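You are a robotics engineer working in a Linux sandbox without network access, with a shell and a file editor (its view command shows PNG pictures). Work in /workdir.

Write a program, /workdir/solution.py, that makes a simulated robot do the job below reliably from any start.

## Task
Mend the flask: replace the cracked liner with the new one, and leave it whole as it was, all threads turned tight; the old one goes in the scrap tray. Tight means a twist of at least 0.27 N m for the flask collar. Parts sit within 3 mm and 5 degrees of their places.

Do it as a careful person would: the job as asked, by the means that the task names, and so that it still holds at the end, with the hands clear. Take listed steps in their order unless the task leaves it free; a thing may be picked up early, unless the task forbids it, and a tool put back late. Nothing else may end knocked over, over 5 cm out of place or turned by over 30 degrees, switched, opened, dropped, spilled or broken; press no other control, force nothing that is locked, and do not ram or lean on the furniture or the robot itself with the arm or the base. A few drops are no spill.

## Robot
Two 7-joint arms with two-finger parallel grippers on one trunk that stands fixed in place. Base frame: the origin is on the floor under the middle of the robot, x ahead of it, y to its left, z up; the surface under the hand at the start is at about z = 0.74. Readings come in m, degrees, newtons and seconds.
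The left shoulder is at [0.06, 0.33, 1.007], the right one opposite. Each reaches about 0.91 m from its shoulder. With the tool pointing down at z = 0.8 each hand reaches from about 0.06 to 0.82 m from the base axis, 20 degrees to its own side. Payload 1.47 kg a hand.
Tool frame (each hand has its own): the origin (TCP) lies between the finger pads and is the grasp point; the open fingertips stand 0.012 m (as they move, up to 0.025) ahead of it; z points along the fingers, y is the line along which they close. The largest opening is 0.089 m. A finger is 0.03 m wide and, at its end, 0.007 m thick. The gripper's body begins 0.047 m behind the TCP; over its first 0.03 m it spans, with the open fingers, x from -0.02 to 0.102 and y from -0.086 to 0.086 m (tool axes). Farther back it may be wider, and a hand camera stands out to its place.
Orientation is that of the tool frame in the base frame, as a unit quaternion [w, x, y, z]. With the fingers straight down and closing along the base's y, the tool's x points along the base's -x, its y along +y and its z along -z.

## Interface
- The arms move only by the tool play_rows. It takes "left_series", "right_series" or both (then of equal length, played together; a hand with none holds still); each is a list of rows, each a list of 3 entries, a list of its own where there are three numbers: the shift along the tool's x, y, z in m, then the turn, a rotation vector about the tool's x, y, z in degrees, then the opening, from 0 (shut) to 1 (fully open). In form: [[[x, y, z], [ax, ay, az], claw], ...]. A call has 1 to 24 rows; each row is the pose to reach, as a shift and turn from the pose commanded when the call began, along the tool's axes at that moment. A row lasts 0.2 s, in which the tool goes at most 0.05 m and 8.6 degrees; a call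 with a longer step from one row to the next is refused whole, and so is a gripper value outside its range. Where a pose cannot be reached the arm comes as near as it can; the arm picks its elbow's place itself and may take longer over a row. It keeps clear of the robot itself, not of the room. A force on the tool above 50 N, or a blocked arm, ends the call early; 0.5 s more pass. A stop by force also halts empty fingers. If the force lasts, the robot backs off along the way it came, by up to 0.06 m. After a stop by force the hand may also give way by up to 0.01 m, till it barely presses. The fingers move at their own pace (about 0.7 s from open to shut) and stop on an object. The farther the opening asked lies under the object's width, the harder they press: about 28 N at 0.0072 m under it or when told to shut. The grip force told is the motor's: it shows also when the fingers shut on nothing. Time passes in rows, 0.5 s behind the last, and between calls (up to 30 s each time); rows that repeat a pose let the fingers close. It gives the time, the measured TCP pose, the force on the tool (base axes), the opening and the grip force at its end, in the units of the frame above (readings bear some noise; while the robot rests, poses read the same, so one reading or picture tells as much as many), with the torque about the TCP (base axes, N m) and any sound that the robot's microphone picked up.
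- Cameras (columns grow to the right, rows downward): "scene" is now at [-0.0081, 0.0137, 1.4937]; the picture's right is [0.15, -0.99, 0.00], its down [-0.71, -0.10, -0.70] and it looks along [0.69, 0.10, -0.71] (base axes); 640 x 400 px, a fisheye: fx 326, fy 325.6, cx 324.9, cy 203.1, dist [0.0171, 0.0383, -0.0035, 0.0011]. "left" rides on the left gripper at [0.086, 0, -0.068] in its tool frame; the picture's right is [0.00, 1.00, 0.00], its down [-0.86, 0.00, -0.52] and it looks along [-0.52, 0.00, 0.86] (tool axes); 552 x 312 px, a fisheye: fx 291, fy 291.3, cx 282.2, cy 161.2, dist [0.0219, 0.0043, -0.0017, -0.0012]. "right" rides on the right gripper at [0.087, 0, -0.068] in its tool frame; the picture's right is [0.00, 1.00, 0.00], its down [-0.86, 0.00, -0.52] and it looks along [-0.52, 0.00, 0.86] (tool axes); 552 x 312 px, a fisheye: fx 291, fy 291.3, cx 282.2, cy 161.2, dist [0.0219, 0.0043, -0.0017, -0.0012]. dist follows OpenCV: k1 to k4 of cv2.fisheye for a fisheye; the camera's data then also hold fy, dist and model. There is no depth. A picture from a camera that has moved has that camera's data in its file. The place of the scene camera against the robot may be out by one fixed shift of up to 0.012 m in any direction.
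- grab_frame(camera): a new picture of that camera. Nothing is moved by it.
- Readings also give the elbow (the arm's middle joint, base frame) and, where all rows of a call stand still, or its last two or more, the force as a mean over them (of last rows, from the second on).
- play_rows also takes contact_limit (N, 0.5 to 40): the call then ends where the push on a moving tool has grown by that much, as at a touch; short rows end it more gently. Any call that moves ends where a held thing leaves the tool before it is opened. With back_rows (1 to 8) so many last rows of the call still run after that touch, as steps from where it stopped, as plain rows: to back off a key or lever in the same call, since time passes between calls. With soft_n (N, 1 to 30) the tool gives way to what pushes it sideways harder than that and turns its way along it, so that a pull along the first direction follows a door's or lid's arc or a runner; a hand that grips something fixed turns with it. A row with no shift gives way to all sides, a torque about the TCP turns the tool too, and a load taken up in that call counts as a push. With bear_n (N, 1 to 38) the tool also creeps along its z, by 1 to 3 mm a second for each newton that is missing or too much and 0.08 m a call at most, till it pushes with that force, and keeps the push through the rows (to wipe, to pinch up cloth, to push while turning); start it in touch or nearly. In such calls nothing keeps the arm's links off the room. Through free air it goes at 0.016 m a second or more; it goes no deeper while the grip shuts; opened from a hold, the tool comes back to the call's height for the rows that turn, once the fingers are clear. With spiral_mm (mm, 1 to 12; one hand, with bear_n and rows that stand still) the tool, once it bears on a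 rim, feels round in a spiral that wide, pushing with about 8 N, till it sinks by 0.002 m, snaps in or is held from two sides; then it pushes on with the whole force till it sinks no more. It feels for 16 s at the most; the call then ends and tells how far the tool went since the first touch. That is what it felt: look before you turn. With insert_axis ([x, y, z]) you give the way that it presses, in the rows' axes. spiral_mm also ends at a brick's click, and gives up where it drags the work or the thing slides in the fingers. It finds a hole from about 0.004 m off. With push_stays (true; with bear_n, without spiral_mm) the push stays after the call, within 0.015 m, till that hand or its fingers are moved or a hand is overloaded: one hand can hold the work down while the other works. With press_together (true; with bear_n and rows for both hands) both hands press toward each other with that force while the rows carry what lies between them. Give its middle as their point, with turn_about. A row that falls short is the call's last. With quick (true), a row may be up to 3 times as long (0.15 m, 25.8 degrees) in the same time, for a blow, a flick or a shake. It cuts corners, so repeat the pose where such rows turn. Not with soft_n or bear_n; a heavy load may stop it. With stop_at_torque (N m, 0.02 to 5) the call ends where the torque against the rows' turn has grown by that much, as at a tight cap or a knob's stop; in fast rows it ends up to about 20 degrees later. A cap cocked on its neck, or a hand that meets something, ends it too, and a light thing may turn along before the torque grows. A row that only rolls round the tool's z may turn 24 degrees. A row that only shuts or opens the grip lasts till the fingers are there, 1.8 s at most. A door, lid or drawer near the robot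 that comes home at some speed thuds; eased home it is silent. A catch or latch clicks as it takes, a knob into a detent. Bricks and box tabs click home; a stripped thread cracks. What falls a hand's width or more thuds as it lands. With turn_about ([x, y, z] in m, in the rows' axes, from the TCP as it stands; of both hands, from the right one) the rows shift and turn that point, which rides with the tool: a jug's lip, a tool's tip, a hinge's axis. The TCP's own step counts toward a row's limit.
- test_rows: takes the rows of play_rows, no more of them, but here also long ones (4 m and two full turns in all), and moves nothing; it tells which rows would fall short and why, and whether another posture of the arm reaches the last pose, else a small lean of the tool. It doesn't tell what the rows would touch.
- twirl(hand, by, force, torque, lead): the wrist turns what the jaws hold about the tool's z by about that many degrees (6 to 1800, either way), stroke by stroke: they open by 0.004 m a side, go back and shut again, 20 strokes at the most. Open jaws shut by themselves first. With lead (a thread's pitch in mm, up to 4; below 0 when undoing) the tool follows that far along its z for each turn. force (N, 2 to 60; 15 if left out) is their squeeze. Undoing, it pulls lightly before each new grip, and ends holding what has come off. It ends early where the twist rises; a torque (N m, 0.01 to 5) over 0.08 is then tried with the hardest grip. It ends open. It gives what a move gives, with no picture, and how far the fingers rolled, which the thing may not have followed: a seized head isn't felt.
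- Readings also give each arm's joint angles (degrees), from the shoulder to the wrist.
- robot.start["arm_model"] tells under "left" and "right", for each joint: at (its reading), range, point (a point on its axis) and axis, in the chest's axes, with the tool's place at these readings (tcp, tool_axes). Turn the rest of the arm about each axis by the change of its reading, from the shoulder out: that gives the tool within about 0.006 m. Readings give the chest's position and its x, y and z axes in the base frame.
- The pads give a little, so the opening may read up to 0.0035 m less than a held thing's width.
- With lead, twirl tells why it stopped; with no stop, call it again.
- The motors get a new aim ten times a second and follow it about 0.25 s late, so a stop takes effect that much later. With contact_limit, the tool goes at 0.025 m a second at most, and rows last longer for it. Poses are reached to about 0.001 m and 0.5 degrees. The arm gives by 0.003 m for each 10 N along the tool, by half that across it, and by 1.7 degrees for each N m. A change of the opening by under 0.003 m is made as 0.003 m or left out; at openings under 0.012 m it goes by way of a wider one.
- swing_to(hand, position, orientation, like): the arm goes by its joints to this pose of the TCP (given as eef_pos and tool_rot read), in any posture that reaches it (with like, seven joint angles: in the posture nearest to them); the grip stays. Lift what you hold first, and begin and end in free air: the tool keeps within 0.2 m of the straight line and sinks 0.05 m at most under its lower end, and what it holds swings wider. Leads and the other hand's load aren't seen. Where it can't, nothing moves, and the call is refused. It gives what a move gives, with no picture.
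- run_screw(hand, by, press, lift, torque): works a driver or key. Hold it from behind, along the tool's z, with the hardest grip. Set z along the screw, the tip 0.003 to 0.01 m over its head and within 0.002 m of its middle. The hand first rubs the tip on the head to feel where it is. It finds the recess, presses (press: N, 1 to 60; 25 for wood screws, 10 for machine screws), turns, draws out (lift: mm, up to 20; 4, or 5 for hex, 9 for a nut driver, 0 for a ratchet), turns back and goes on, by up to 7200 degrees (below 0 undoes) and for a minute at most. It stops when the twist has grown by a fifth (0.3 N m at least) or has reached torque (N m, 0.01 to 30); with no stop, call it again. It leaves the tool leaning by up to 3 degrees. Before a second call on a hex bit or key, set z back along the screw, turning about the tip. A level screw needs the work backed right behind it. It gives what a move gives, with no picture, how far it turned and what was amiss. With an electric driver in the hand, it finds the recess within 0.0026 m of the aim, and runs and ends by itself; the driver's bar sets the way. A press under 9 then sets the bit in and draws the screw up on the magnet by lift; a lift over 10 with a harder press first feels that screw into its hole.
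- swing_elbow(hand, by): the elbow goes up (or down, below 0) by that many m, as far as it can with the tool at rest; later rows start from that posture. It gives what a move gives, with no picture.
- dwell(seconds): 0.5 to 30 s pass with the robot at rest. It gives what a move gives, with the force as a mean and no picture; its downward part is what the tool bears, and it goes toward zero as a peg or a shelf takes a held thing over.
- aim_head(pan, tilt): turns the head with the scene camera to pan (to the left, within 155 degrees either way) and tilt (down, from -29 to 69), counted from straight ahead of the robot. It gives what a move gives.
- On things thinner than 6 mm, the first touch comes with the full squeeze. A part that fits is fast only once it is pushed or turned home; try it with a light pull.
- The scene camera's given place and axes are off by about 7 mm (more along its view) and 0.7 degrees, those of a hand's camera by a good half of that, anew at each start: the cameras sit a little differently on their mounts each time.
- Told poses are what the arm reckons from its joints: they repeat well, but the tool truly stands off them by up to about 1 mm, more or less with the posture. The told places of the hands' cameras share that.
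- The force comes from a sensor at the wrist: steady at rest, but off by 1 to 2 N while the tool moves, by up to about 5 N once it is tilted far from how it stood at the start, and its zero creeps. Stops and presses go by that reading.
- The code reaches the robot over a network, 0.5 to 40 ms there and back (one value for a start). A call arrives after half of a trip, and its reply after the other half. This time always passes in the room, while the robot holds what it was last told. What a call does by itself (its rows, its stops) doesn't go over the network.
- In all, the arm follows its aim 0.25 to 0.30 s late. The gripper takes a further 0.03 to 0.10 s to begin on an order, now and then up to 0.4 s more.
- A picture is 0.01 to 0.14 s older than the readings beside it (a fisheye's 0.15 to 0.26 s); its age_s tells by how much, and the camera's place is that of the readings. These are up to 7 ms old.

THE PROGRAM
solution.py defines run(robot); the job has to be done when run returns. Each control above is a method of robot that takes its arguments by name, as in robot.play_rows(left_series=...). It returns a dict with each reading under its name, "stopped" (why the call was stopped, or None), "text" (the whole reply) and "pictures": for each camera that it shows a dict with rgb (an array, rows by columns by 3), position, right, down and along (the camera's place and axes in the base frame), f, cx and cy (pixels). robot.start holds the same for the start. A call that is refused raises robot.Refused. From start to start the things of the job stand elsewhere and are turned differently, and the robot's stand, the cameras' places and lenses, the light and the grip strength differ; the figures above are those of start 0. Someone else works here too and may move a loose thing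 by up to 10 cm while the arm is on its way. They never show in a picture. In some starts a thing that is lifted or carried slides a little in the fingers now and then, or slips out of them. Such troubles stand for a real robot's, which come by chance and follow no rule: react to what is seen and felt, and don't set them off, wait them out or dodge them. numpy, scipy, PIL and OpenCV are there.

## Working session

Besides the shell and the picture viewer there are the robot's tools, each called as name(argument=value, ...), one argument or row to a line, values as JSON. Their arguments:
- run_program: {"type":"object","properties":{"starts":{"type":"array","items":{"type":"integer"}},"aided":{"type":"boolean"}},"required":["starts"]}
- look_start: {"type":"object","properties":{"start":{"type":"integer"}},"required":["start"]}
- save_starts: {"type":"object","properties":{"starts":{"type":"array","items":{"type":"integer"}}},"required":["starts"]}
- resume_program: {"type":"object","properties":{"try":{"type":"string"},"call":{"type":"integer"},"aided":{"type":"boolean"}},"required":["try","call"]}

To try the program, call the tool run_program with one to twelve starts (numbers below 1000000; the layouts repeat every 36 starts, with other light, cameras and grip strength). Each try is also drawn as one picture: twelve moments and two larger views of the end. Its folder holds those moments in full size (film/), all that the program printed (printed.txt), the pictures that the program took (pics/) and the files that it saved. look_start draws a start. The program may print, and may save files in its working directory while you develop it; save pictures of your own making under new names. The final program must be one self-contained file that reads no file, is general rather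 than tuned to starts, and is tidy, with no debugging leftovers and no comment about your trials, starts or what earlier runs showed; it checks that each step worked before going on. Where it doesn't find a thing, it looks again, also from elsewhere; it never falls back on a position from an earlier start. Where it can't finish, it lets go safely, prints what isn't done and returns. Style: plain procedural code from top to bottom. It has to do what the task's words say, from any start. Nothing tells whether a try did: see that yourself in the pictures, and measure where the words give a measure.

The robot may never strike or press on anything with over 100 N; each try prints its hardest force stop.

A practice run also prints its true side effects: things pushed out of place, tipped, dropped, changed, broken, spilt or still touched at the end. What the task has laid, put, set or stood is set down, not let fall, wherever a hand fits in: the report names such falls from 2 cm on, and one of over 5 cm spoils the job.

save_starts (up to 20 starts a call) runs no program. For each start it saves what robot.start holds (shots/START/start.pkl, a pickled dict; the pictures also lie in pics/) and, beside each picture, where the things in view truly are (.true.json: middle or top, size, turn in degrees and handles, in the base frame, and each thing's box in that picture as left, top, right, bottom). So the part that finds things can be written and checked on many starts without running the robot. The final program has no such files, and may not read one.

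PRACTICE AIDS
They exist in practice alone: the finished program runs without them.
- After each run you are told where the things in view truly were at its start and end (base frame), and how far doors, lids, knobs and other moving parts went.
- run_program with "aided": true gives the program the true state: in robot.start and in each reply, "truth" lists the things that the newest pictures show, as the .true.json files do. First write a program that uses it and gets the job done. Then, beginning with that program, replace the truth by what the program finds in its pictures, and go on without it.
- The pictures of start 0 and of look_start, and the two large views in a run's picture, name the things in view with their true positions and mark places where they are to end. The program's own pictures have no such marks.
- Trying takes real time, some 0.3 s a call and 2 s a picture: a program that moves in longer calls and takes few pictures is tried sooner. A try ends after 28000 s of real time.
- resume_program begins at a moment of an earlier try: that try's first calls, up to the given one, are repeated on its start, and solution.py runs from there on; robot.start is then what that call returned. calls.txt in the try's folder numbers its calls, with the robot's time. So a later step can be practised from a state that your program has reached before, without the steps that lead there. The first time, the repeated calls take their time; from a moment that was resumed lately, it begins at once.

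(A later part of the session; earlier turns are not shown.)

View /workdir/tmp/m.png

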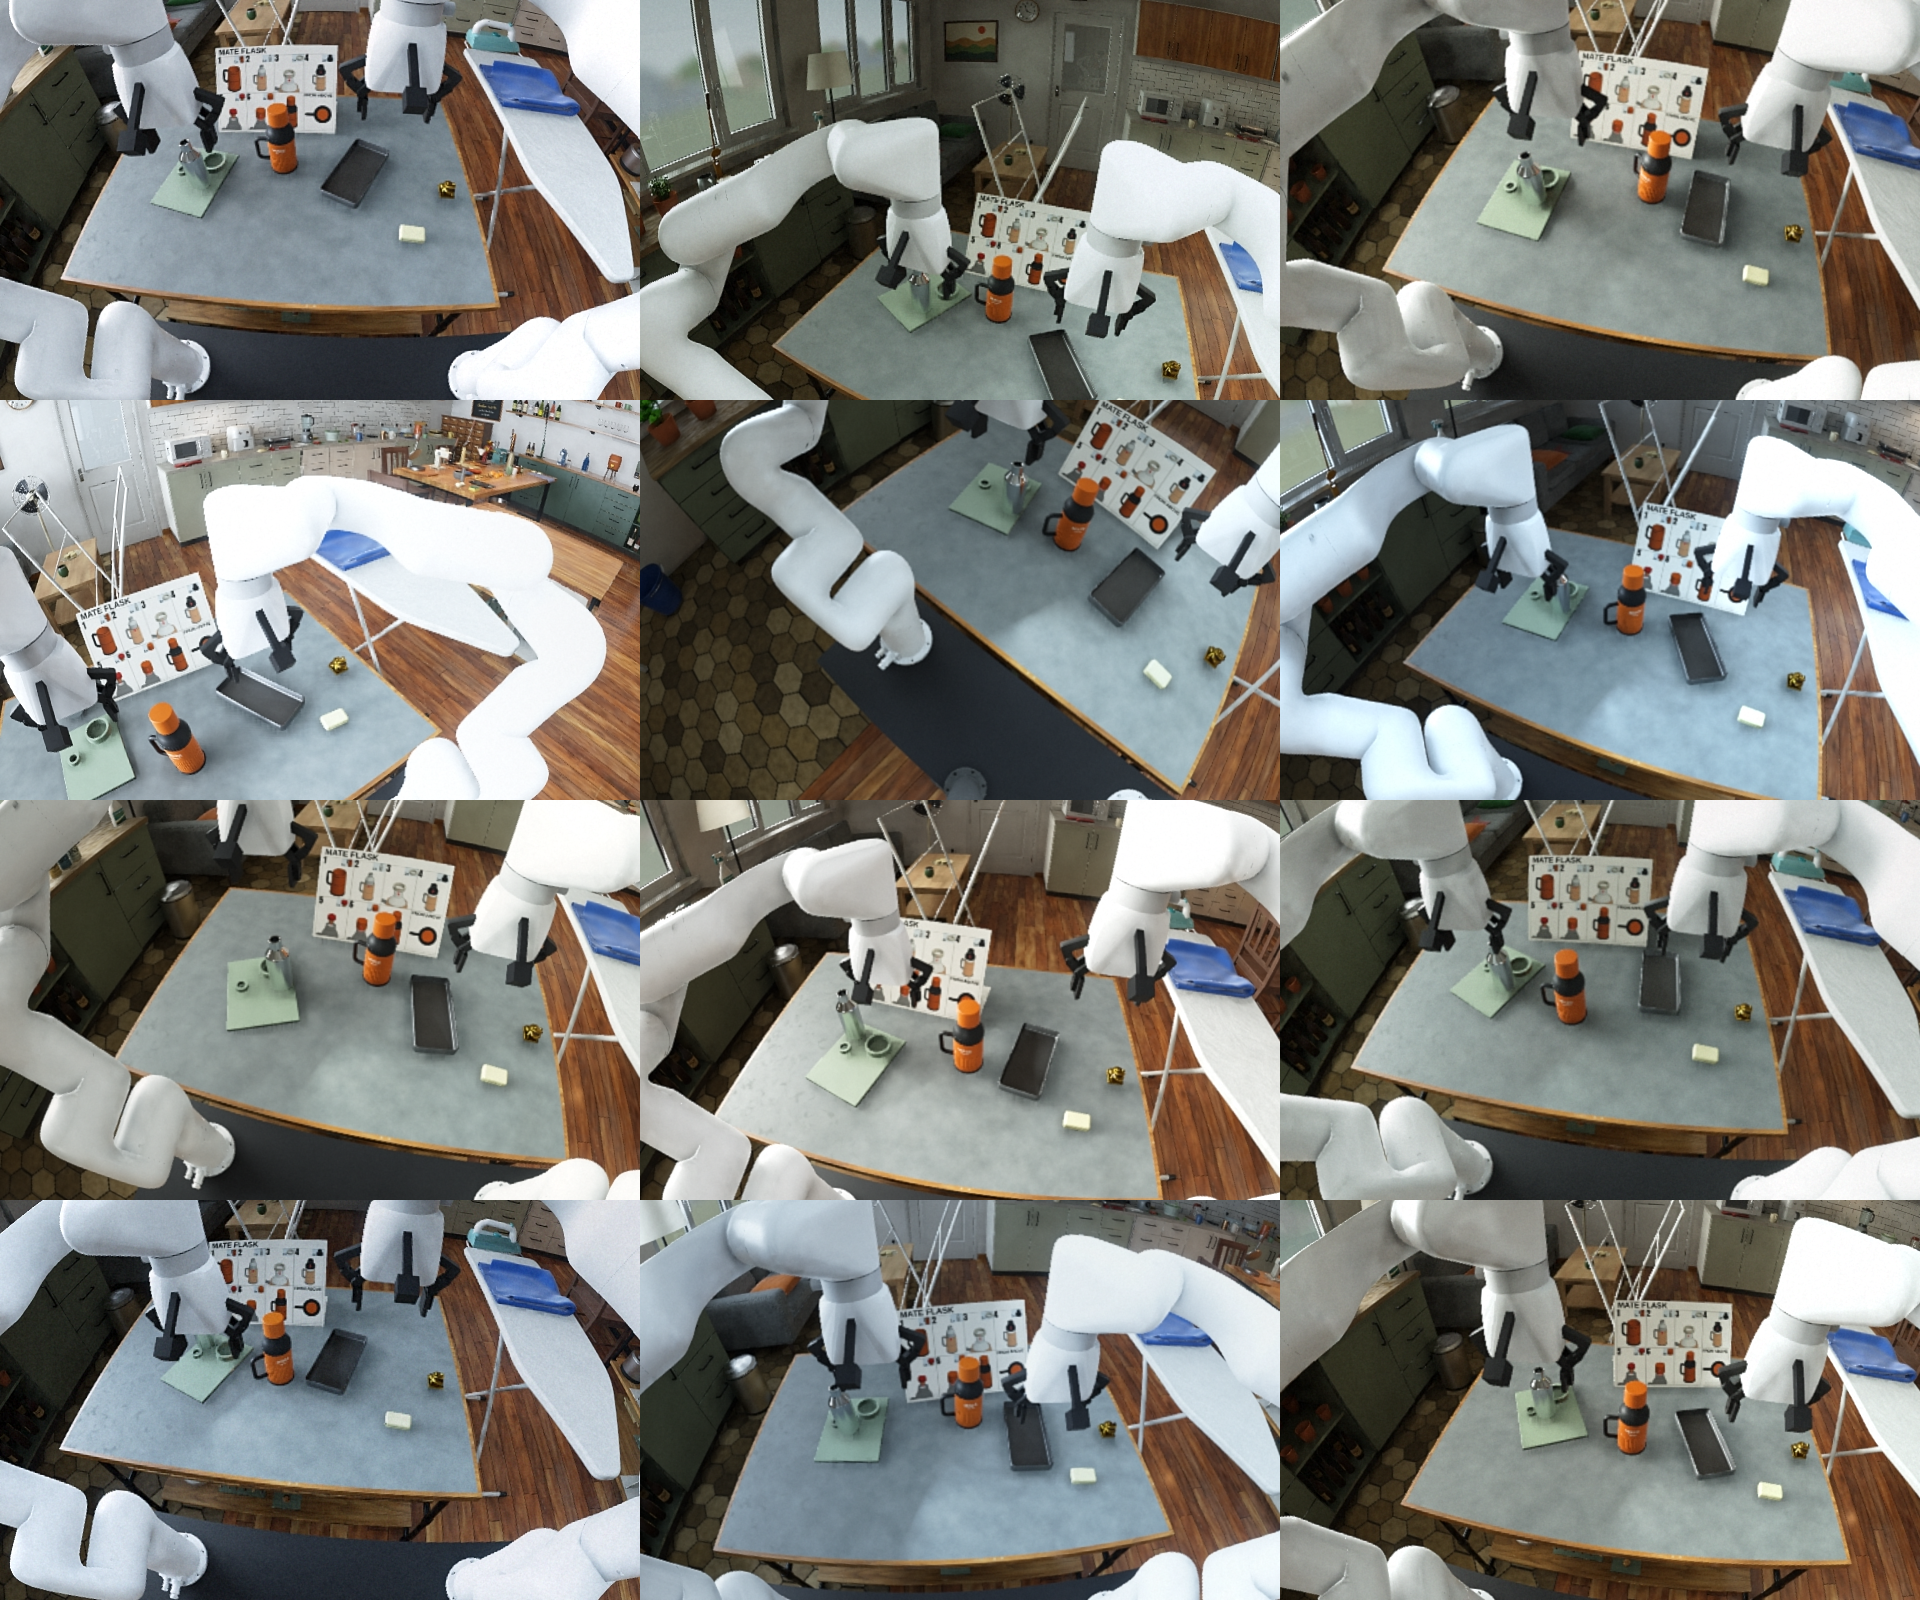

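```bash
cd /workdir; mkdir -p dev; cat > dev/lib0.py <<'E'
import numpy as np, cv2, pickle, os
from scipy.spatial.transform import Rotation as Rot
np.set_printoptions(precision=4, suppress=True, linewidth=200)
S = {}
def note(r):
    S['r'] = r
    return r
def pose(h):
    r = S['r']; w, x, y, z = r[h + '_tool_rot']
    return np.array(r[h + '_eef_pos'], float), Rot.from_quat([x, y, z, w]).as_matrix()
def frame(z, x):
    z = np.array(z, float); z /= np.linalg.norm(z)
    x = np.array(x, float); x = x - z * (x @ z); x /= np.linalg.norm(x)
    return np.column_stack([x, np.cross(z, x), z])
def down(az):
    a = np.radians(az)
    return frame([0, 0, -1], [np.cos(a), np.sin(a), 0])
def quat(R):
    x, y, z, w = Rot.from_matrix(R).as_quat()
    return [float(w), float(x), float(y), float(z)]
def rows_to(h, p, R, claw, step=0.04, astep=7.5, n=None, hold=0):
    p0, R0 = pose(h)
    d = R0.T @ (np.array(p) - p0); rv = Rot.from_matrix(R0.T @ R).as_rotvec(degrees=True)
    if n is None: n = int(max(1, np.ceil(np.linalg.norm(d) / step), np.ceil(np.linalg.norm(rv) / astep)))
    rows = [[(d * k / n).tolist(), (rv * k / n).tolist(), claw] for k in range(1, n + 1)]
    return rows + [rows[-1]] * hold
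def move(h, p, R=None, claw=None, step=0.04, astep=7.5, hold=0, **kw):
    if R is None: R = pose(h)[1]
    if claw is None: claw = S[h]
    S[h] = claw
    while True:
        rows = rows_to(h, p, R, claw, step, astep, hold=hold)
        r = note(S['robot'].play_rows(**{h + '_series': rows[:24]}, **kw))
        if r['stopped']: print('STOP', r['stopped'])
        if len(rows) <= 24 or r['stopped']: break
    return r
def swing(h, p, R, **kw):
    return note(S['robot'].swing_to(hand=h, position=[float(v) for v in p], orientation=quat(R), **kw))
def shot(cam, name):
    r = S['robot'].grab_frame(camera=cam)
    pic = r['pictures'][cam]
    pickle.dump(dict(pic=pic, r={k: v for k, v in S['r'].items() if k != 'pictures'}, truth=r.get('truth')), open(name + '.pkl', 'wb'))
    cv2.imwrite(name + '.png', pic['rgb'][:, :, ::-1])
    return r
def truth(r):
    t = r.get('truth')
    if isinstance(t, dict): t = t.get('things', t)
    return t
def init(robot):
    S['robot'] = robot; S['r'] = robot.start
    for h in ('left', 'right'):
        S[h] = 1.0 if robot.start[h + '_gripper_force'] < 1 else 0.0
CAM = np.array([0.086, 0, -0.068]); ALONG = np.array([-0.516, 0, 0.857])
def view(target, dist, az, el):
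    """tool pose with the camera looking at target from azimuth az, elevation el; camera below the tool when el is small"""
    a, e = np.radians(az), np.radians(el)
    u = np.array([np.cos(a) * np.cos(e), np.sin(a) * np.cos(e), np.sin(e)])
    along = -u
    return along, np.array(target) + dist * u
def cam_pose(target, dist, az, el, flip=False):
    along, c = view(target, dist, az, el)
    a = np.radians(az)
    side = np.array([np.sin(a), -np.cos(a), 0.0]) * (-1 if flip else 1)
    dn = np.cross(along, side)
    B = np.column_stack([side, dn, along])
    T = np.column_stack([[0, 1, 0], np.cross(ALONG, [0, 1, 0]), ALONG])
    R = Rot.from_matrix(B @ T.T).as_matrix()
    return c - R @ CAM, R
def show(h, tag=''):
    r = S['r']
    print(tag, 't', r['t'], h, r[h + '_eef_pos'], r[h + '_tool_rot'], 'F', r[h + '_force'], 'T', r[h + '_wrist_torque'], 'w', r[h + '_gripper_width'], r[h + '_gripper_force'], 'q', r[h + '_joint angles'], 'stop', r['stopped'])
E
cat > dev/e1.py <<'E'
def run(robot):
    init(robot)
    print(robot.start.get('truth'))
    print([m for m in dir(robot) if not m.startswith('_')])
    r = move('right', [0.35, -0.35, 1.15]); print(r['text']); print(r.keys(), r['pictures'].keys())
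    F = np.array([0.602, 0.06, 0.0])
    k = 0
    def look(h, tgt, d, az, el, name):
        p, R = cam_pose(tgt, d, az, el)
        print(name, p, R[:, 2])
        try:
            swing(h, p, R); show(h)
            r = shot(h, name)
        except robot.Refused as e:
            print('refused', e)
    look('left', [0.85, 0.05, 0.9], 0.3, 180, 45, 'card1')
    look('left', F + [0, 0, 0.95], 0.22, 180, 60, 'top60')
    look('left', F + [0, 0, 0.95], 0.22, 180, 88, 'top88')
    move('left', [0.45, 0.3, 1.15], down(180))
    look('left', [0.63, 0.35, 0.78], 0.40, 180, 75, 'board')
    look('left', [0.713, 0.392, 0.86], 0.28, 180, 55, 'liner')
    move('left', [0.40, 0.3, 1.15], down(180))
    look('left', F + [0, 0, 0.87], 0.28, 160, 25, 'side25')
    move('left', [0.35, 0.4, 1.15], down(180))
    r = shot('scene', 'scene')
    print(r['text'], r.keys())
E
cat dev/lib0.py dev/e1.py > solution.py
```

```text
(no output)
```

run_program(
  starts=[0],
  aided=true,
)

```text
start 0: the program ran to its end; ended at 17 s after 15 calls; force stops 0; side effects: none; picture: runs/005_start0/film.png
truly, at the start (base frame, m): flask shell middle [0.606, 0.082, 0.808], turned -101.0 degrees; new liner middle [0.713, 0.392, 0.838], turned 49.0 degrees; flask cup middle [0.602, 0.06, 0.939], turned -101.0 degrees; flask collar middle [0.602, 0.06, 0.898], turned -101.0 degrees; scrap tray top [0.67, -0.165, 0.744], turned -97.0 degrees; soap bar middle [0.44, -0.31, 0.751], turned -97.0 degrees
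truly, at the end (base frame, m): flask shell middle [0.606, 0.082, 0.808], turned -101.0 degrees; new liner middle [0.713, 0.392, 0.838], turned 49.0 degrees; flask cup middle [0.602, 0.06, 0.939], turned -101.0 degrees; flask collar middle [0.602, 0.06, 0.898], turned -101.0 degrees; scrap tray top [0.67, -0.165, 0.744], turned -97.0 degrees; soap bar middle [0.44, -0.31, 0.751], turned -97.0 degrees; brass frog middle [0.58, -0.43, 0.776], turned -93.0 degrees
rt']
t: 2.0
left_eef_pos: [0.3677, 0.134, 1.1478]
left_tool_rot: [0.0, 0.0, 1.0, 0.0]
left_force: [0.0, -0.1, -0.1]
left_wrist_torque: [0.02, 0.01, 0.0]
left_gripper_width: 0.0889
left_gripper_force: 0.0
left_joint angles: [62.1, -21.8, -22.3, 106.8, -8.1, 93.5, -139.2]
left_elbow: [0.0479, 0.3959, 1.297]
right_eef_pos: [0.3496, -0.3508, 1.1494]
right_tool_rot: [0.002, -0.002, 1.0, -0.002]
right_force: [0.2, -0.2, 0.8]
right_wrist_torque: [0.03, 0.04, -0.01]
right_gripper_width: 0.0889
right_gripper_force: 0.1
right_joint angles: [40.3, -39.6, -25.8, 116.2, -16.6, 100.0, -163.5]
right_elbow: [-0.0399, -0.445, 1.263]
right joints allow a turn about the tool's z of: [360.0, -80.0]
chest position: [-0.0, -0.0002, 1.0071]
chest axes: [[1.0, 0.0, 0.0], [0.0, 1.0, 0.0], [0.0, 0.0, 1.0]]
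head pan, tilt: [8.3, 45.6]
dict_keys(['stopped', 'text', 't', 'left_eef_pos', 'left_tool_rot', 'left_force', 'left_wrist_torque', 'left_gripper_width', 'left_gripper_force', 'left_joint angles', 'left_elbow', 'right_eef_pos', 'right_tool_rot', 'right_force', 'right_wrist_torque', 'right_gripper_width', 'right_gripper_force', 'right_joint angles', 'right_elbow', "right joints allow a turn about the tool's z of", 'chest position', 'chest axes', 'head pan, tilt', 'truth', 'pictures']) dict_keys([])
card1 [0.7377 0.05   1.0669] [ 0.241  -0.     -0.9705]
refused it found no way there; nothing moved
top60 [0.5767 0.06   1.071 ] [-0.0184  0.     -0.9998]
 t 3.8 left [0.5771, 0.0602, 1.0713] [-0.009, 0.0, 1.0, 0.0] F [-0.3, 0.4, -0.2] T [-0.04, -0.07, 0.0] w 0.0889 0.1 q [6.3, 26.4, 30.9, 67.9, -12.5, 89.9, -145.3] stop None
top88 [0.6365 0.06   1.0687] [-0.4856  0.     -0.8742]
refused it found no way there; nothing moved
board [0.5903 0.35   1.0772] [-0.2765  0.     -0.961 ]
 t 9.2 left [0.5909, 0.3496, 1.0773] [-0.14, 0.001, 0.99, -0.002] F [0.4, -0.1, 0.1] T [0.03, 0.03, -0.03] w 0.0889 0.0 q [-36.6, 54.3, 89.6, 52.4, -52.9, 125.4, -155.5] stop None
liner [0.6429 0.392  1.0274] [ 0.0688 -0.     -0.9976]
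 t 10.6 left [0.6436, 0.3916, 1.0272] [0.034, -0.001, 0.999, 0.0] F [0.1, -0.3, -0.2] T [0.05, 0.01, 0.01] w 0.0889 0.2 q [-55.0, 69.8, 108.6, 78.6, -74.6, 107.8, -150.3] stop None
side25 [0.4663 0.1094 0.9799] [ 0.5248 -0.191  -0.8295]
 t 15.1 left [0.4669, 0.1096, 0.9797] [0.286, 0.168, 0.942, -0.051] F [-0.4, 0.2, -0.2] T [-0.01, -0.08, 0.0] w 0.0889 0.1 q [-64.5, 73.9, 116.4, 141.6, -89.6, 77.0, -115.7] stop None
taken dict_keys(['stopped', 'text', 'taken', 'truth', 'pictures'])
```

```bash
cd /workdir; ls runs/005_start0 runs/005_start0/*/; head -c 1500 runs/005_start0/printed.txt; cat runs/005_start0/calls.txt; cat > tmp/mont.py <<'E'
import sys,cv2,numpy as np
# usage: mont.py out cols scale files...
out,cols,sc=sys.argv[1],int(sys.argv[2]),float(sys.argv[3])
ims=[]
for f in sys.argv[4:]:
    im=cv2.imread(f)
    if im is None: print('missing',f); continue
    im=cv2.resize(im,None,fx=sc,fy=sc,interpolation=cv2.INTER_CUBIC if sc>1 else cv2.INTER_AREA)
    cv2.putText(im,'/'.join(f.split('/')[-2:])[-36:],(4,14),0,0.45,(0,255,255),1)
    ims.append(im)
h=max(i.shape[0] for i in ims); w=max(i.shape[1] for i in ims)
W=np.zeros((h*((len(ims)+cols-1)//cols),w*cols,3),np.uint8)
for k,i in enumerate(ims): W[k//cols*h:k//cols*h+i.shape[0],k%cols*w:k%cols*w+i.shape[1]]=i
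cv2.imwrite(out,W)
E
cd runs/005_start0; python3 ../../tmp/mont.py ../../tmp/m.png 2 1.7 $(find . -name top60.png) $(find . -name board.png) $(find . -name liner.png) $(find . -name side25.png)
```

```text
runs/005_start0:
board.pkl
board.png
calls.txt
film
film.png
liner.pkl
liner.png
pics
printed.txt
scene.pkl
scene.png
side25.pkl
side25.png
solution.py
top60.pkl
top60.png

runs/005_start0/film/:
00_0s.png
01_0s.png
02_7s.png
03_7s.png
04_7s.png
05_13s.png
06_13s.png
07_17s.png
08_17s.png
09_17s.png
10_17s.png
11_17s.png

runs/005_start0/pics/:
000_left.json
000_left.png
000_right.json
000_right.png
000_scene.json
000_scene.png
004_left.json
004_left.png
009_left.json
009_left.png
011_left.json
011_left.png
015_left.json
015_left.png
017_scene.json
017_scene.png
[{'name': 'flask shell', 'centre': [0.606, 0.082, 0.808], 'size': [0.13, 0.086, 0.136], 'yaw': -101.0, 'tilt': 0, 'foot_top_z': [0.74, 0.876]}, {'name': 'new liner', 'centre': [0.713, 0.392, 0.838], 'size': [0.066, 0.066, 0.178], 'yaw': 49.0, 'tilt': 0, 'foot_top_z': [0.749, 0.927]}, {'name': 'flask cup', 'centre': [0.602, 0.06, 0.939], 'size': [0.057, 0.056, 0.046], 'yaw': -101.0, 'tilt': 0, 'foot_top_z': [0.916, 0.962]}, {'name': 'flask collar', 'centre': [0.602, 0.06, 0.898], 'size': [0.083, 0.082, 0.072], 'yaw': -101.0, 'tilt': 0, 'foot_top_z': [0.862, 0.934]}, {'name': 'scrap tray', 'top': [0.67, -0.165, 0.744], 'size': [0.112, 0.242], 'yaw': -97.0}, {'name': 'soap bar', 'centre': [0.44, -0.31, 0.751], 'size': [0.07, 0.044, 0.022], 'yaw': -97.0, 'tilt': 0, 'foot_top_z': [0.74, 0.762]}]
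['Refused', 'start']
t: 2.0
left_eef_pos: [0.3677, 0.134, 1.1478]
left_tool_rot: [0.0, 0.0, 1.0, 0.0]
left_force: [0.0, -0.1, -0.1]
left_wrist_torque: [0.02, 0.01, 0.0]
left_gripper_width: 0.0889
left_gripper_force: 0.0
left_joint angles: [62.1, -21.8, -22.3, 106.8, -8.1, 93.5, -139.2]
left_elbow: [0.0479, 0.3959, 1.297]
right_eef_pos: [0.3496, -0.3508, 1.1494]
right_tool_rot: [0.002, -0.002, 1.0, -0.002]
right_force: [0.2, -0.2, 0.8]
right_wrist_torque: [0.03, 0.04, -0.01]
right_gripper_width: 0.0889
right_gripper_force: 0.1
right_joint angles: [40.3, -39.6, -25.8, 116.2, -16.6, 100.0, -163.5]
right_elbow: [-0.0399, -0.445, 1.263]
right joints allow a turn about the tool's z of: [360.0, -1 2.0 s play_rows
2 3.8 s swing_to
3 3.8 s grab_frame
4 6.7 s play_rows
5 9.2 s swing_to
6 9.2 s grab_frame
7 10.6 s swing_to
8 10.6 s grab_frame
9 12.7 s play_rows
10 15.1 s swing_to
11 15.1 s grab_frame
12 17.4 s play_rows
13 17.4 s grab_frame
```

View /workdir/tmp/m.png

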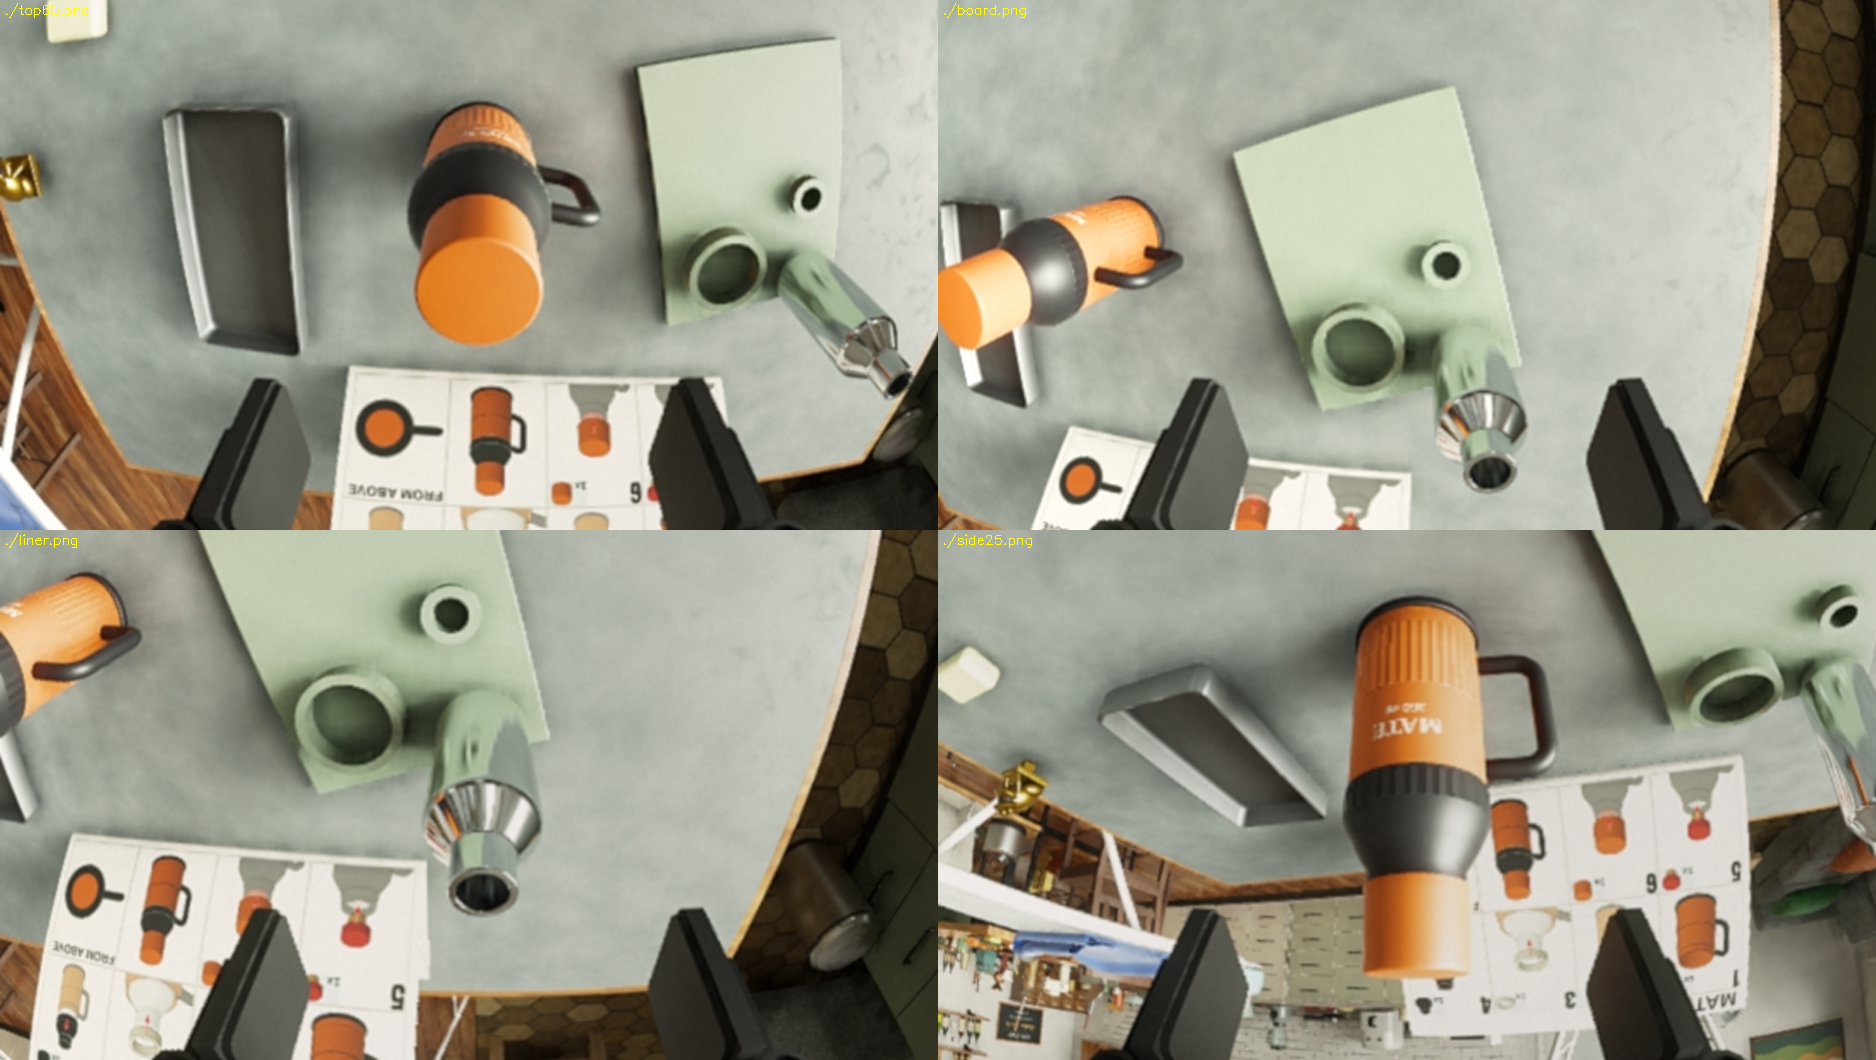

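```bash
cd /workdir; cat > dev/e2.py <<'E'
def run(robot):
    init(robot)
    move('right', [0.35, -0.35, 1.15])
    def look(h, tgt, d, az, el, name):
        p, R = cam_pose(tgt, d, az, el)
        print(name, p, R[:, 2])
        move(h, p, R); show(h)
        r = shot(h, name)
    look('left', [0.80, 0.08, 0.88], 0.33, 180, 45, 'card1')
    look('left', [0.80, 0.08, 0.88], 0.27, 170, 35, 'card2')
    look('left', [0.82, 0.15, 0.93], 0.20, 170, 30, 'card3')
    look('left', [0.82, 0.03, 0.93], 0.20, 170, 30, 'card4')
E
cat dev/lib0.py dev/e2.py > solution.py
```

```text
(no output)
```

run_program(
  starts=[9],
  aided=true,
)

```text
start 9: the program ran to its end; ended at 10 s after 9 calls; force stops 0; side effects: none; picture: runs/006_start9/film.png
truly, at the start (base frame, m): flask shell middle [0.539, 0.068, 0.808], turned -93.0 degrees; new liner middle [0.5, 0.297, 0.838], turned 6.0 degrees; flask cup middle [0.538, 0.047, 0.939], turned -93.0 degrees; flask collar middle [0.538, 0.047, 0.898], turned -93.0 degrees; scrap tray top [0.501, -0.096, 0.744], turned -82.0 degrees
truly, at the end (base frame, m): flask shell middle [0.539, 0.068, 0.808], turned -93.0 degrees; new liner middle [0.5, 0.297, 0.838], turned 6.0 degrees; flask cup middle [0.538, 0.047, 0.939], turned -93.0 degrees; flask collar middle [0.538, 0.047, 0.898], turned -93.0 degrees; scrap tray top [0.501, -0.096, 0.744], turned -82.0 degrees; mate flask leaflet middle [0.893, 0.008, 0.873], turned -93.0 degrees; scrap tray middle [0.501, -0.096, 0.755], turned -82.0 degrees; soap bar middle [0.39, -0.31, 0.751], turned -97.0 degrees; brass frog middle [0.53, -0.43, 0.776], turned -93.0 degrees
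card1 [0.6665 0.08   1.0681] [ 0.241  -0.     -0.9705]
 t 5.0 left [0.6663, 0.0804, 1.07] [0.122, -0.001, 0.993, -0.002] F [0.1, 0.1, -0.5] T [-0.01, 0.0, 0.0] w 0.0889 0.1 q [52.9, 32.7, -44.5, 67.9, 19.3, 74.0, -167.1] stop None
card2 [0.6868 0.1    1.0076] [ 0.3997 -0.0705 -0.9139]
 t 6.8 left [0.6867, 0.0989, 1.0065] [0.206, 0.087, 0.975, -0.017] F [0.0, 0.1, -0.3] T [-0.01, -0.02, 0.0] w 0.0889 0.0 q [47.0, 23.8, -30.9, 91.2, 10.7, 44.7, -175.4] stop None
card3 [0.756  0.1613 1.0121] [ 0.4767 -0.084  -0.8751]
 t 8.8 left [0.7557, 0.1611, 1.0114] [0.249, 0.083, 0.965, -0.021] F [-0.2, 0.3, -0.4] T [-0.03, -0.06, -0.01] w 0.0889 0.0 q [16.7, 27.8, -3.3, 83.3, -0.8, 40.1, -175.2] stop None
card4 [0.756  0.0413 1.0121] [ 0.4767 -0.084  -0.8751]
 t 10.1 left [0.7562, 0.0427, 1.012] [0.248, 0.082, 0.965, -0.02] F [-0.1, 0.7, -0.7] T [-0.07, -0.1, -0.02] w 0.0889 0.1 q [26.2, 37.4, -3.3, 67.7, -6.8, 47.1, -162.2] stop None
```

```bash
cd /workdir/runs/006_start9; for i in 1 2 3 4; do python3 -c "
import cv2; cv2.imwrite('c$i.png',cv2.imread('card$i.png')[::-1,::-1])"; done; python3 ../../tmp/mont.py ../../tmp/m.png 2 1.8 c?.png
```

```text
(no output)
```

View /workdir/tmp/m.png

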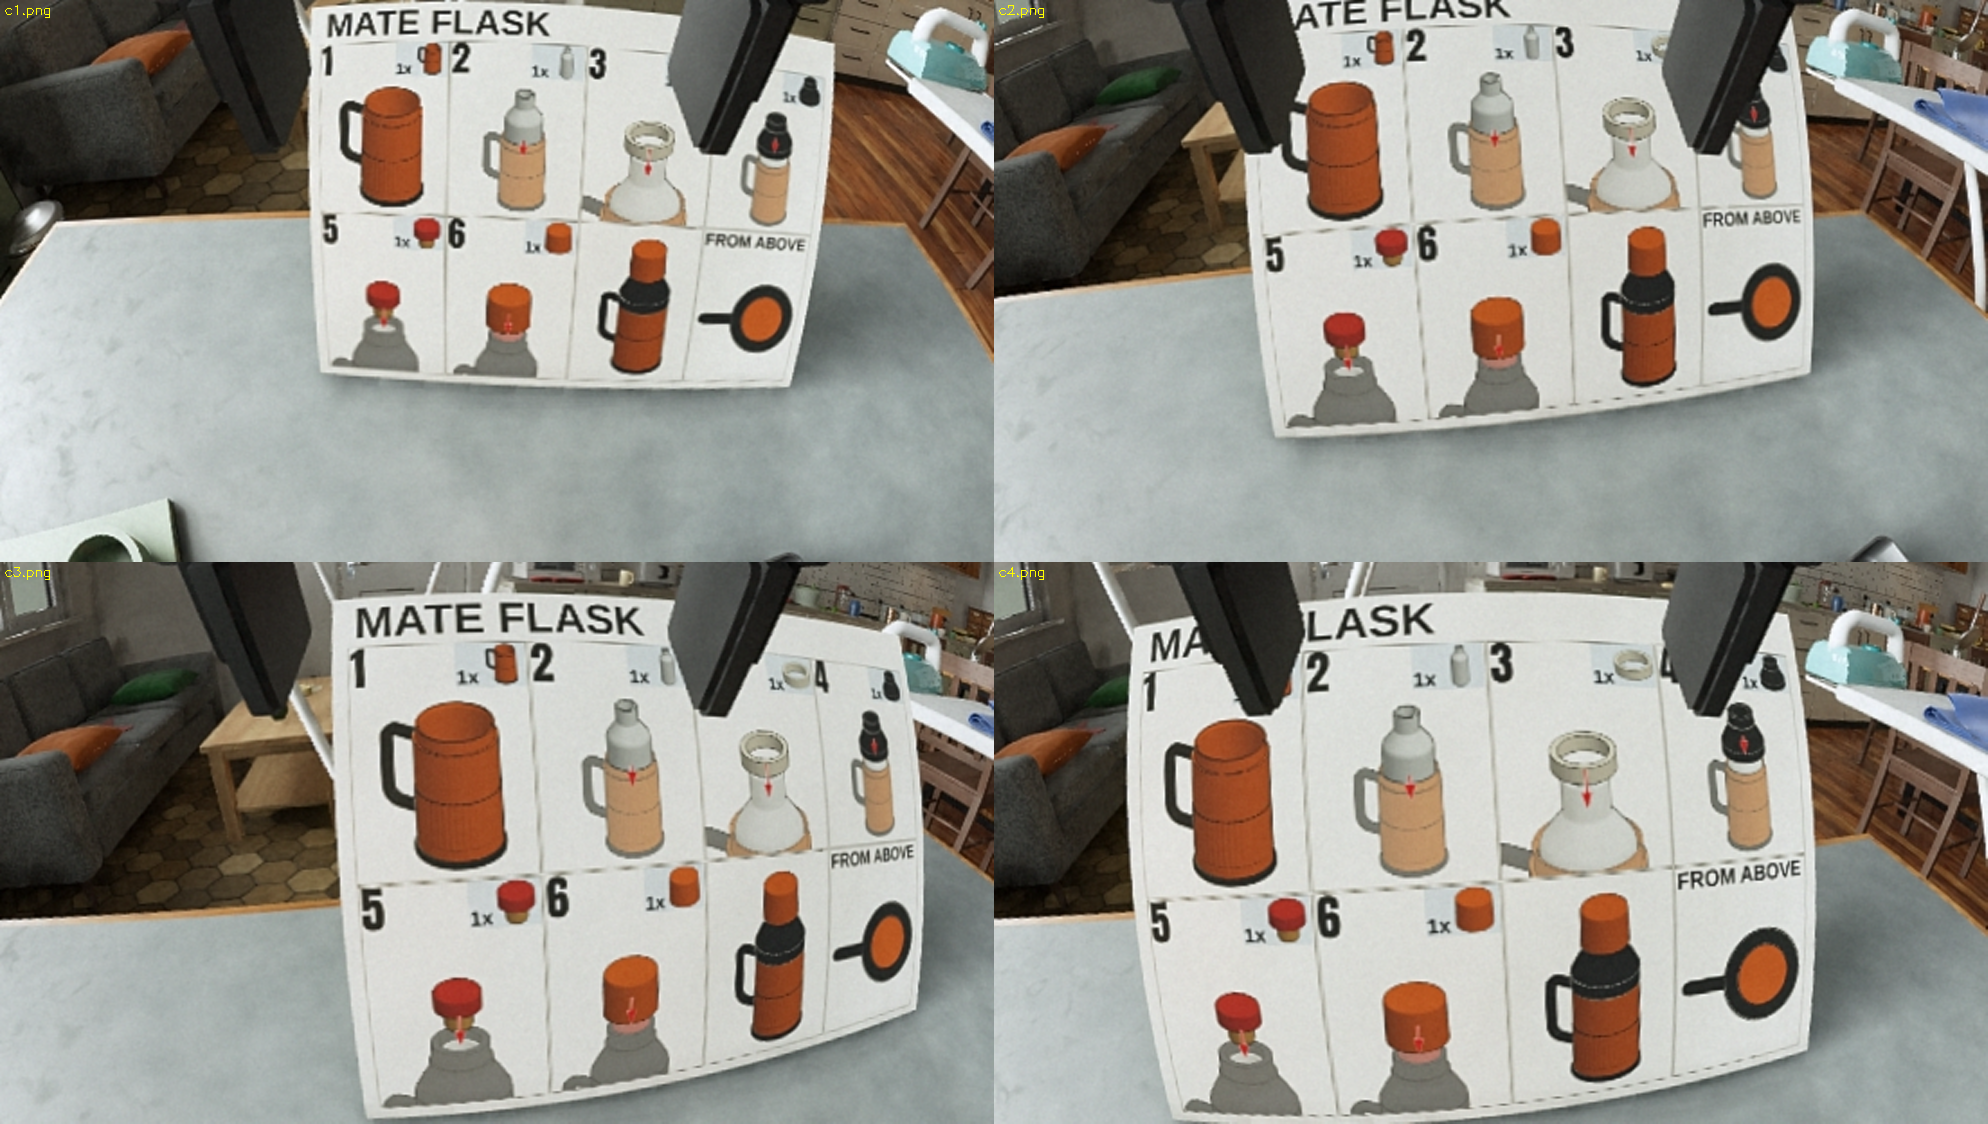

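```bash
cd /workdir; cat > dev/geo.py <<'E'
import numpy as np, cv2, pickle
from scipy.spatial.transform import Rotation as Rot
np.set_printoptions(precision=4, suppress=True, linewidth=200)
def axes(pic): return np.array([pic['right'], pic['down'], pic['along']], float)
def project(pic, P):
    c = (np.asarray(P, float) - pic['position']) @ axes(pic).T
    r = np.hypot(c[..., 0], c[..., 1]) + 1e-12
    t = np.arctan2(r, c[..., 2]); k = pic['dist']; t2 = t * t
    d = t * (1 + t2 * (k[0] + t2 * (k[1] + t2 * (k[2] + t2 * k[3])))) / r
    return np.stack([pic['cx'] + pic['f'] * d * c[..., 0], pic['cy'] + pic['fy'] * d * c[..., 1]], -1)
def rays(pic, uv):
    uv = np.asarray(uv, float)
    x = (uv[..., 0] - pic['cx']) / pic['f']; y = (uv[..., 1] - pic['cy']) / pic['fy']
    d = np.hypot(x, y) + 1e-12; t = d.copy(); k = pic['dist']
    for _ in range(8):
        t2 = t * t; t = d / (1 + t2 * (k[0] + t2 * (k[1] + t2 * (k[2] + t2 * k[3]))))
    s = np.sin(t) / d
    return np.stack([x * s, y * s, np.cos(t)], -1) @ axes(pic)
def load(f):
    return pickle.load(open(f, 'rb'))
def axial(pic, c, rr=0.06, z0=0.73, z1=0.98, res=0.00025):
    """picture on the vertical plane through c that faces the camera"""
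    d = np.array([c[0], c[1]]) - pic['position'][:2]; d /= np.linalg.norm(d)
    s = np.array([d[1], -d[0], 0])
    u = np.arange(-rr, rr, res); z = np.arange(z1, z0, -res)
    P = np.array([c[0], c[1], 0]) + u[None, :, None] * s + z[:, None, None] * np.array([0, 0, 1.0])
    uv = project(pic, P).astype(np.float32)
    im = cv2.remap(pic['rgb'][:, :, ::-1], uv[..., 0], uv[..., 1], cv2.INTER_CUBIC)
    for k in np.arange(-0.1, 0.1001, 0.01):
        x = int(round((k + rr) / res)); im[::4, x:x + 1] = (0, 255, 0) if 0 <= x < im.shape[1] else 0
    for k in np.arange(np.ceil(z0 * 100), z1 * 100):
        y = int(round((z1 - k / 100) / res)); im[y:y + 1, ::4] = (0, 255, 0); cv2.putText(im, '%d' % k, (0, y), 0, 0.4, (255, 0, 0))
    return im
def plan(pic, c, z, rr=0.06, res=0.00025, grid=True):
    u = np.arange(-rr, rr, res)
    P = np.stack(np.broadcast_arrays(c[0] - u[:, None], c[1] - u[None, :], z), -1)
    uv = project(pic, P).astype(np.float32)
    im = cv2.remap(pic['rgb'][:, :, ::-1], uv[..., 0], uv[..., 1], cv2.INTER_CUBIC)
    if grid:
        for k in np.arange(-0.2, 0.2001, 0.01):
            x = int(round((k + rr) / res))
            if 0 <= x < im.shape[1]: im[::4, x] = im[x, ::4] = (0, 255, 0) if abs(k) > 1e-6 else (0, 0, 255)
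    return im
AM = load('/workdir/shots/0/start.pkl')['arm_model']
CH = np.array([0, 0, 1.007])
def fk(h, q, links=False):
    m = AM[h]; R = np.eye(3); t = np.zeros(3); pts = []; ax = []
    for i in range(7):
        a = np.array(m['axis'][i]); a = a / np.linalg.norm(a); p = np.array(m['point'][i])
        pts.append(R @ p + t + CH); ax.append(R @ a)
        Q = Rot.from_rotvec(a * np.radians(q[i] - m['at'][i])).as_matrix()
        t = t + R @ (p - Q @ p); R = R @ Q
    out = R @ np.array(m['tcp']) + t + CH, R @ Rot.from_matrix(np.array(m['tool_axes']).T).as_matrix()
    return out + (np.array(pts), np.array(ax)) if links else out
def ik(h, p, R, q0, it=100):
    q = np.array(q0, float); lo, hi = np.array(AM[h]['range']).T
    for _ in range(it):
        pp, RR, pts, ax = fk(h, q, True)
        e = np.r_[p - pp, 0.3 * Rot.from_matrix(R @ RR.T).as_rotvec()]
        if np.linalg.norm(e) < 2e-4: break
        J = np.vstack([np.cross(ax, pp - pts).T, 0.3 * ax.T])
        dq = J.T @ np.linalg.solve(J @ J.T + 1e-4 * np.eye(6), e)
        dq *= min(1, 0.3 / np.abs(dq).max())
        q = np.clip(q + np.degrees(dq), lo + 2, hi - 2)
    return q, np.linalg.norm(e)
E
cat > tmp/a.py <<'E'
import sys; sys.path.insert(0,'/workdir/dev')
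from geo import *
d=load('runs/005_start0/side25.pkl'); print(fk('left',d['r']['left_joint angles']), d['r']['left_eef_pos'])
a=axial(d['pic'],[0.602,0.06],rr=0.1)
d=load('runs/005_start0/liner.pkl')
b=axial(d['pic'],[0.713,0.392])
cv2.imwrite('tmp/m.png',np.hstack([a,b]))
E
python3 tmp/a.py
```

```text
(array([0.4673, 0.1102, 0.9796]), array([[-0.7804,  0.3442,  0.522 ],
       [ 0.2861,  0.9389, -0.1914],
       [-0.556 , -0.0001, -0.8312]])) [0.4669, 0.1096, 0.9797]
```

View /workdir/tmp/m.png

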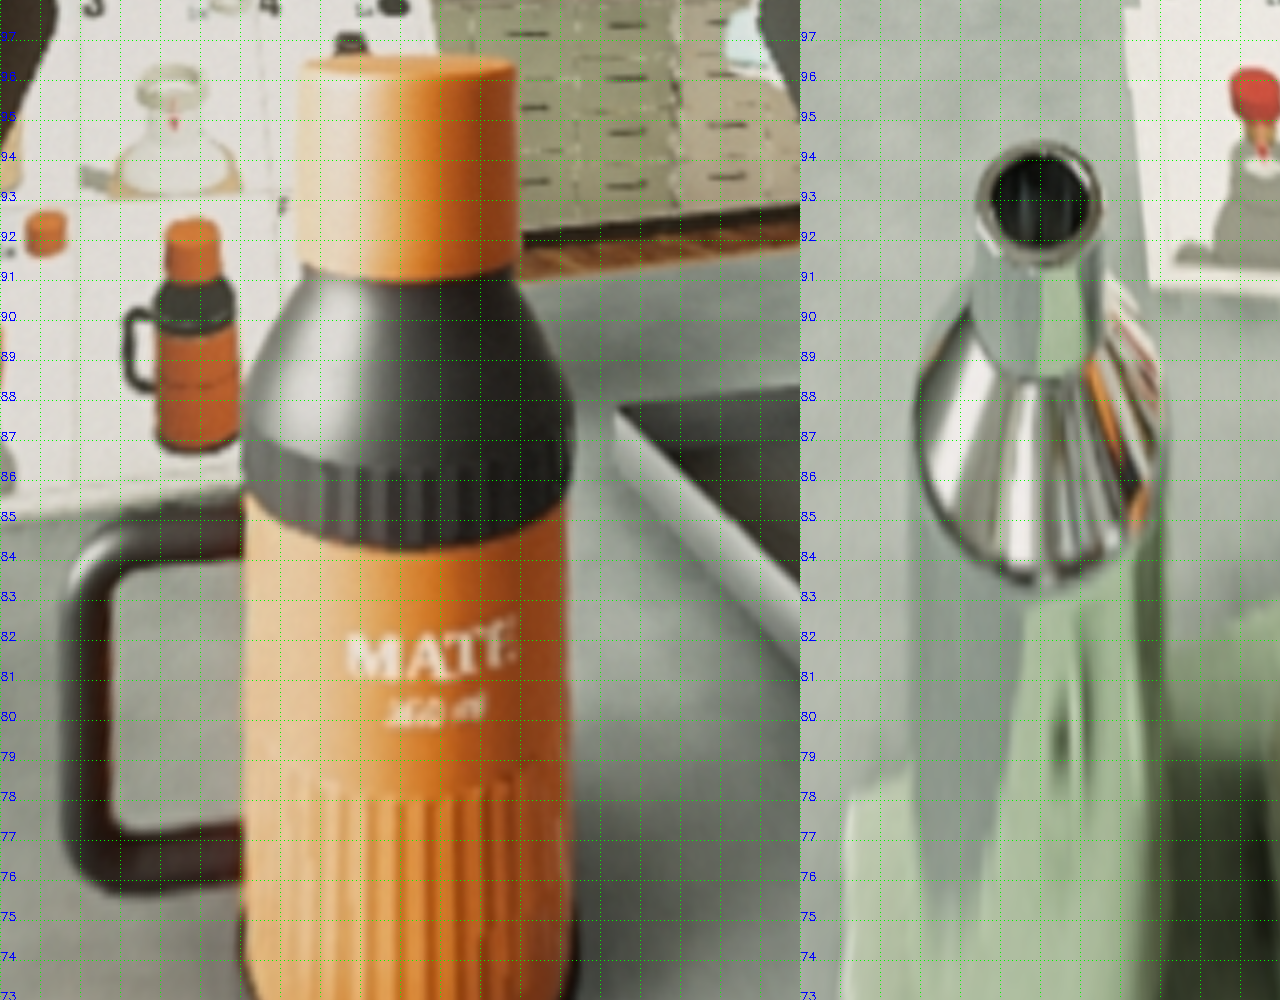

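```bash
cd /workdir; cat >> dev/lib0.py <<'E'
def side(az, tilt=0.0):
    """hand coming from azimuth az, camera on top"""
    a, t = np.radians(az), np.radians(tilt)
    return frame([-np.cos(a) * np.cos(t), -np.sin(a) * np.cos(t), -np.sin(t)], [0, 0, 1])
def grip(h, claw, n=1):
    S[h] = claw
    return note(S['robot'].play_rows(**{h + '_series': [[[0, 0, 0], [0, 0, 0], claw]] * n}))
def dwell(s=0.5):
    return note(S['robot'].dwell(seconds=s))
def tr(r=None):
    r = r or S['r']
    for t in r.get('truth') or []:
        if any(k in t['name'] for k in ('flask', 'liner', 'ring', 'seal', 'stopper', 'gasket')) and 'leaflet' not in t['name']:
            print('   ', t['name'], t.get('centre'), t.get('size'), t.get('yaw'), t.get('tilt'), t.get('foot_top_z'), {k: v for k, v in t.items() if k not in ('name', 'centre', 'size', 'yaw', 'tilt', 'foot_top_z')})
def extra(r=None):
    r = r or S['r']
    keys = ('t:', 'left_', 'right_', 'chest', 'head pan')
    print('   TEXT', [l for l in r['text'].split('\n') if not l.startswith(keys)])
E
cat > dev/e3.py <<'E'
def run(robot):
    init(robot)
    F = np.array([0.602, 0.06, 0.0]); Z = np.array([0, 0, 1.0])
    move('left', [0.40, 0.35, 1.15])
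    R = side(220)
    swing('right', F + Z * 0.95 - R[:, 2] * 0.13, R); show('right'); print(S['r']['right_elbow'])
    shot('right', 'r1')
    move('right', F + Z * 0.82 - R[:, 2] * 0.10, R); show('right')
    shot('right', 'r2')
    move('right', F + Z * 0.82, R, contact_limit=4); show('right'); extra()
    shot('scene', 's1')
    grip('right', 0.0); show('right'); dwell(); show('right')
    move('right', F + Z * 0.84, R); dwell(); show('right')
    W = np.array([0.46, 0.08, 0])
    move('right', W + Z * 0.84, R, step=0.02); dwell(); show('right')
    move('right', W + Z * 0.815, R, contact_limit=4); show('right'); extra(); dwell(); show('right'); print(S['r']['right_elbow'])
    tr(shot('scene', 's2'))
    p, Rl = cam_pose(W + Z * 0.86 - R[:, 2] * 0.06, 0.30, 130, 35)
    move('left', p, Rl); show('left')
    tr(shot('left', 'l1'))
    move('left', W + Z * 1.02, down(130)); show('left')
    tr(shot('left', 'l2'))
E
cat dev/lib0.py dev/e3.py > solution.py
```

```text
(no output)
```

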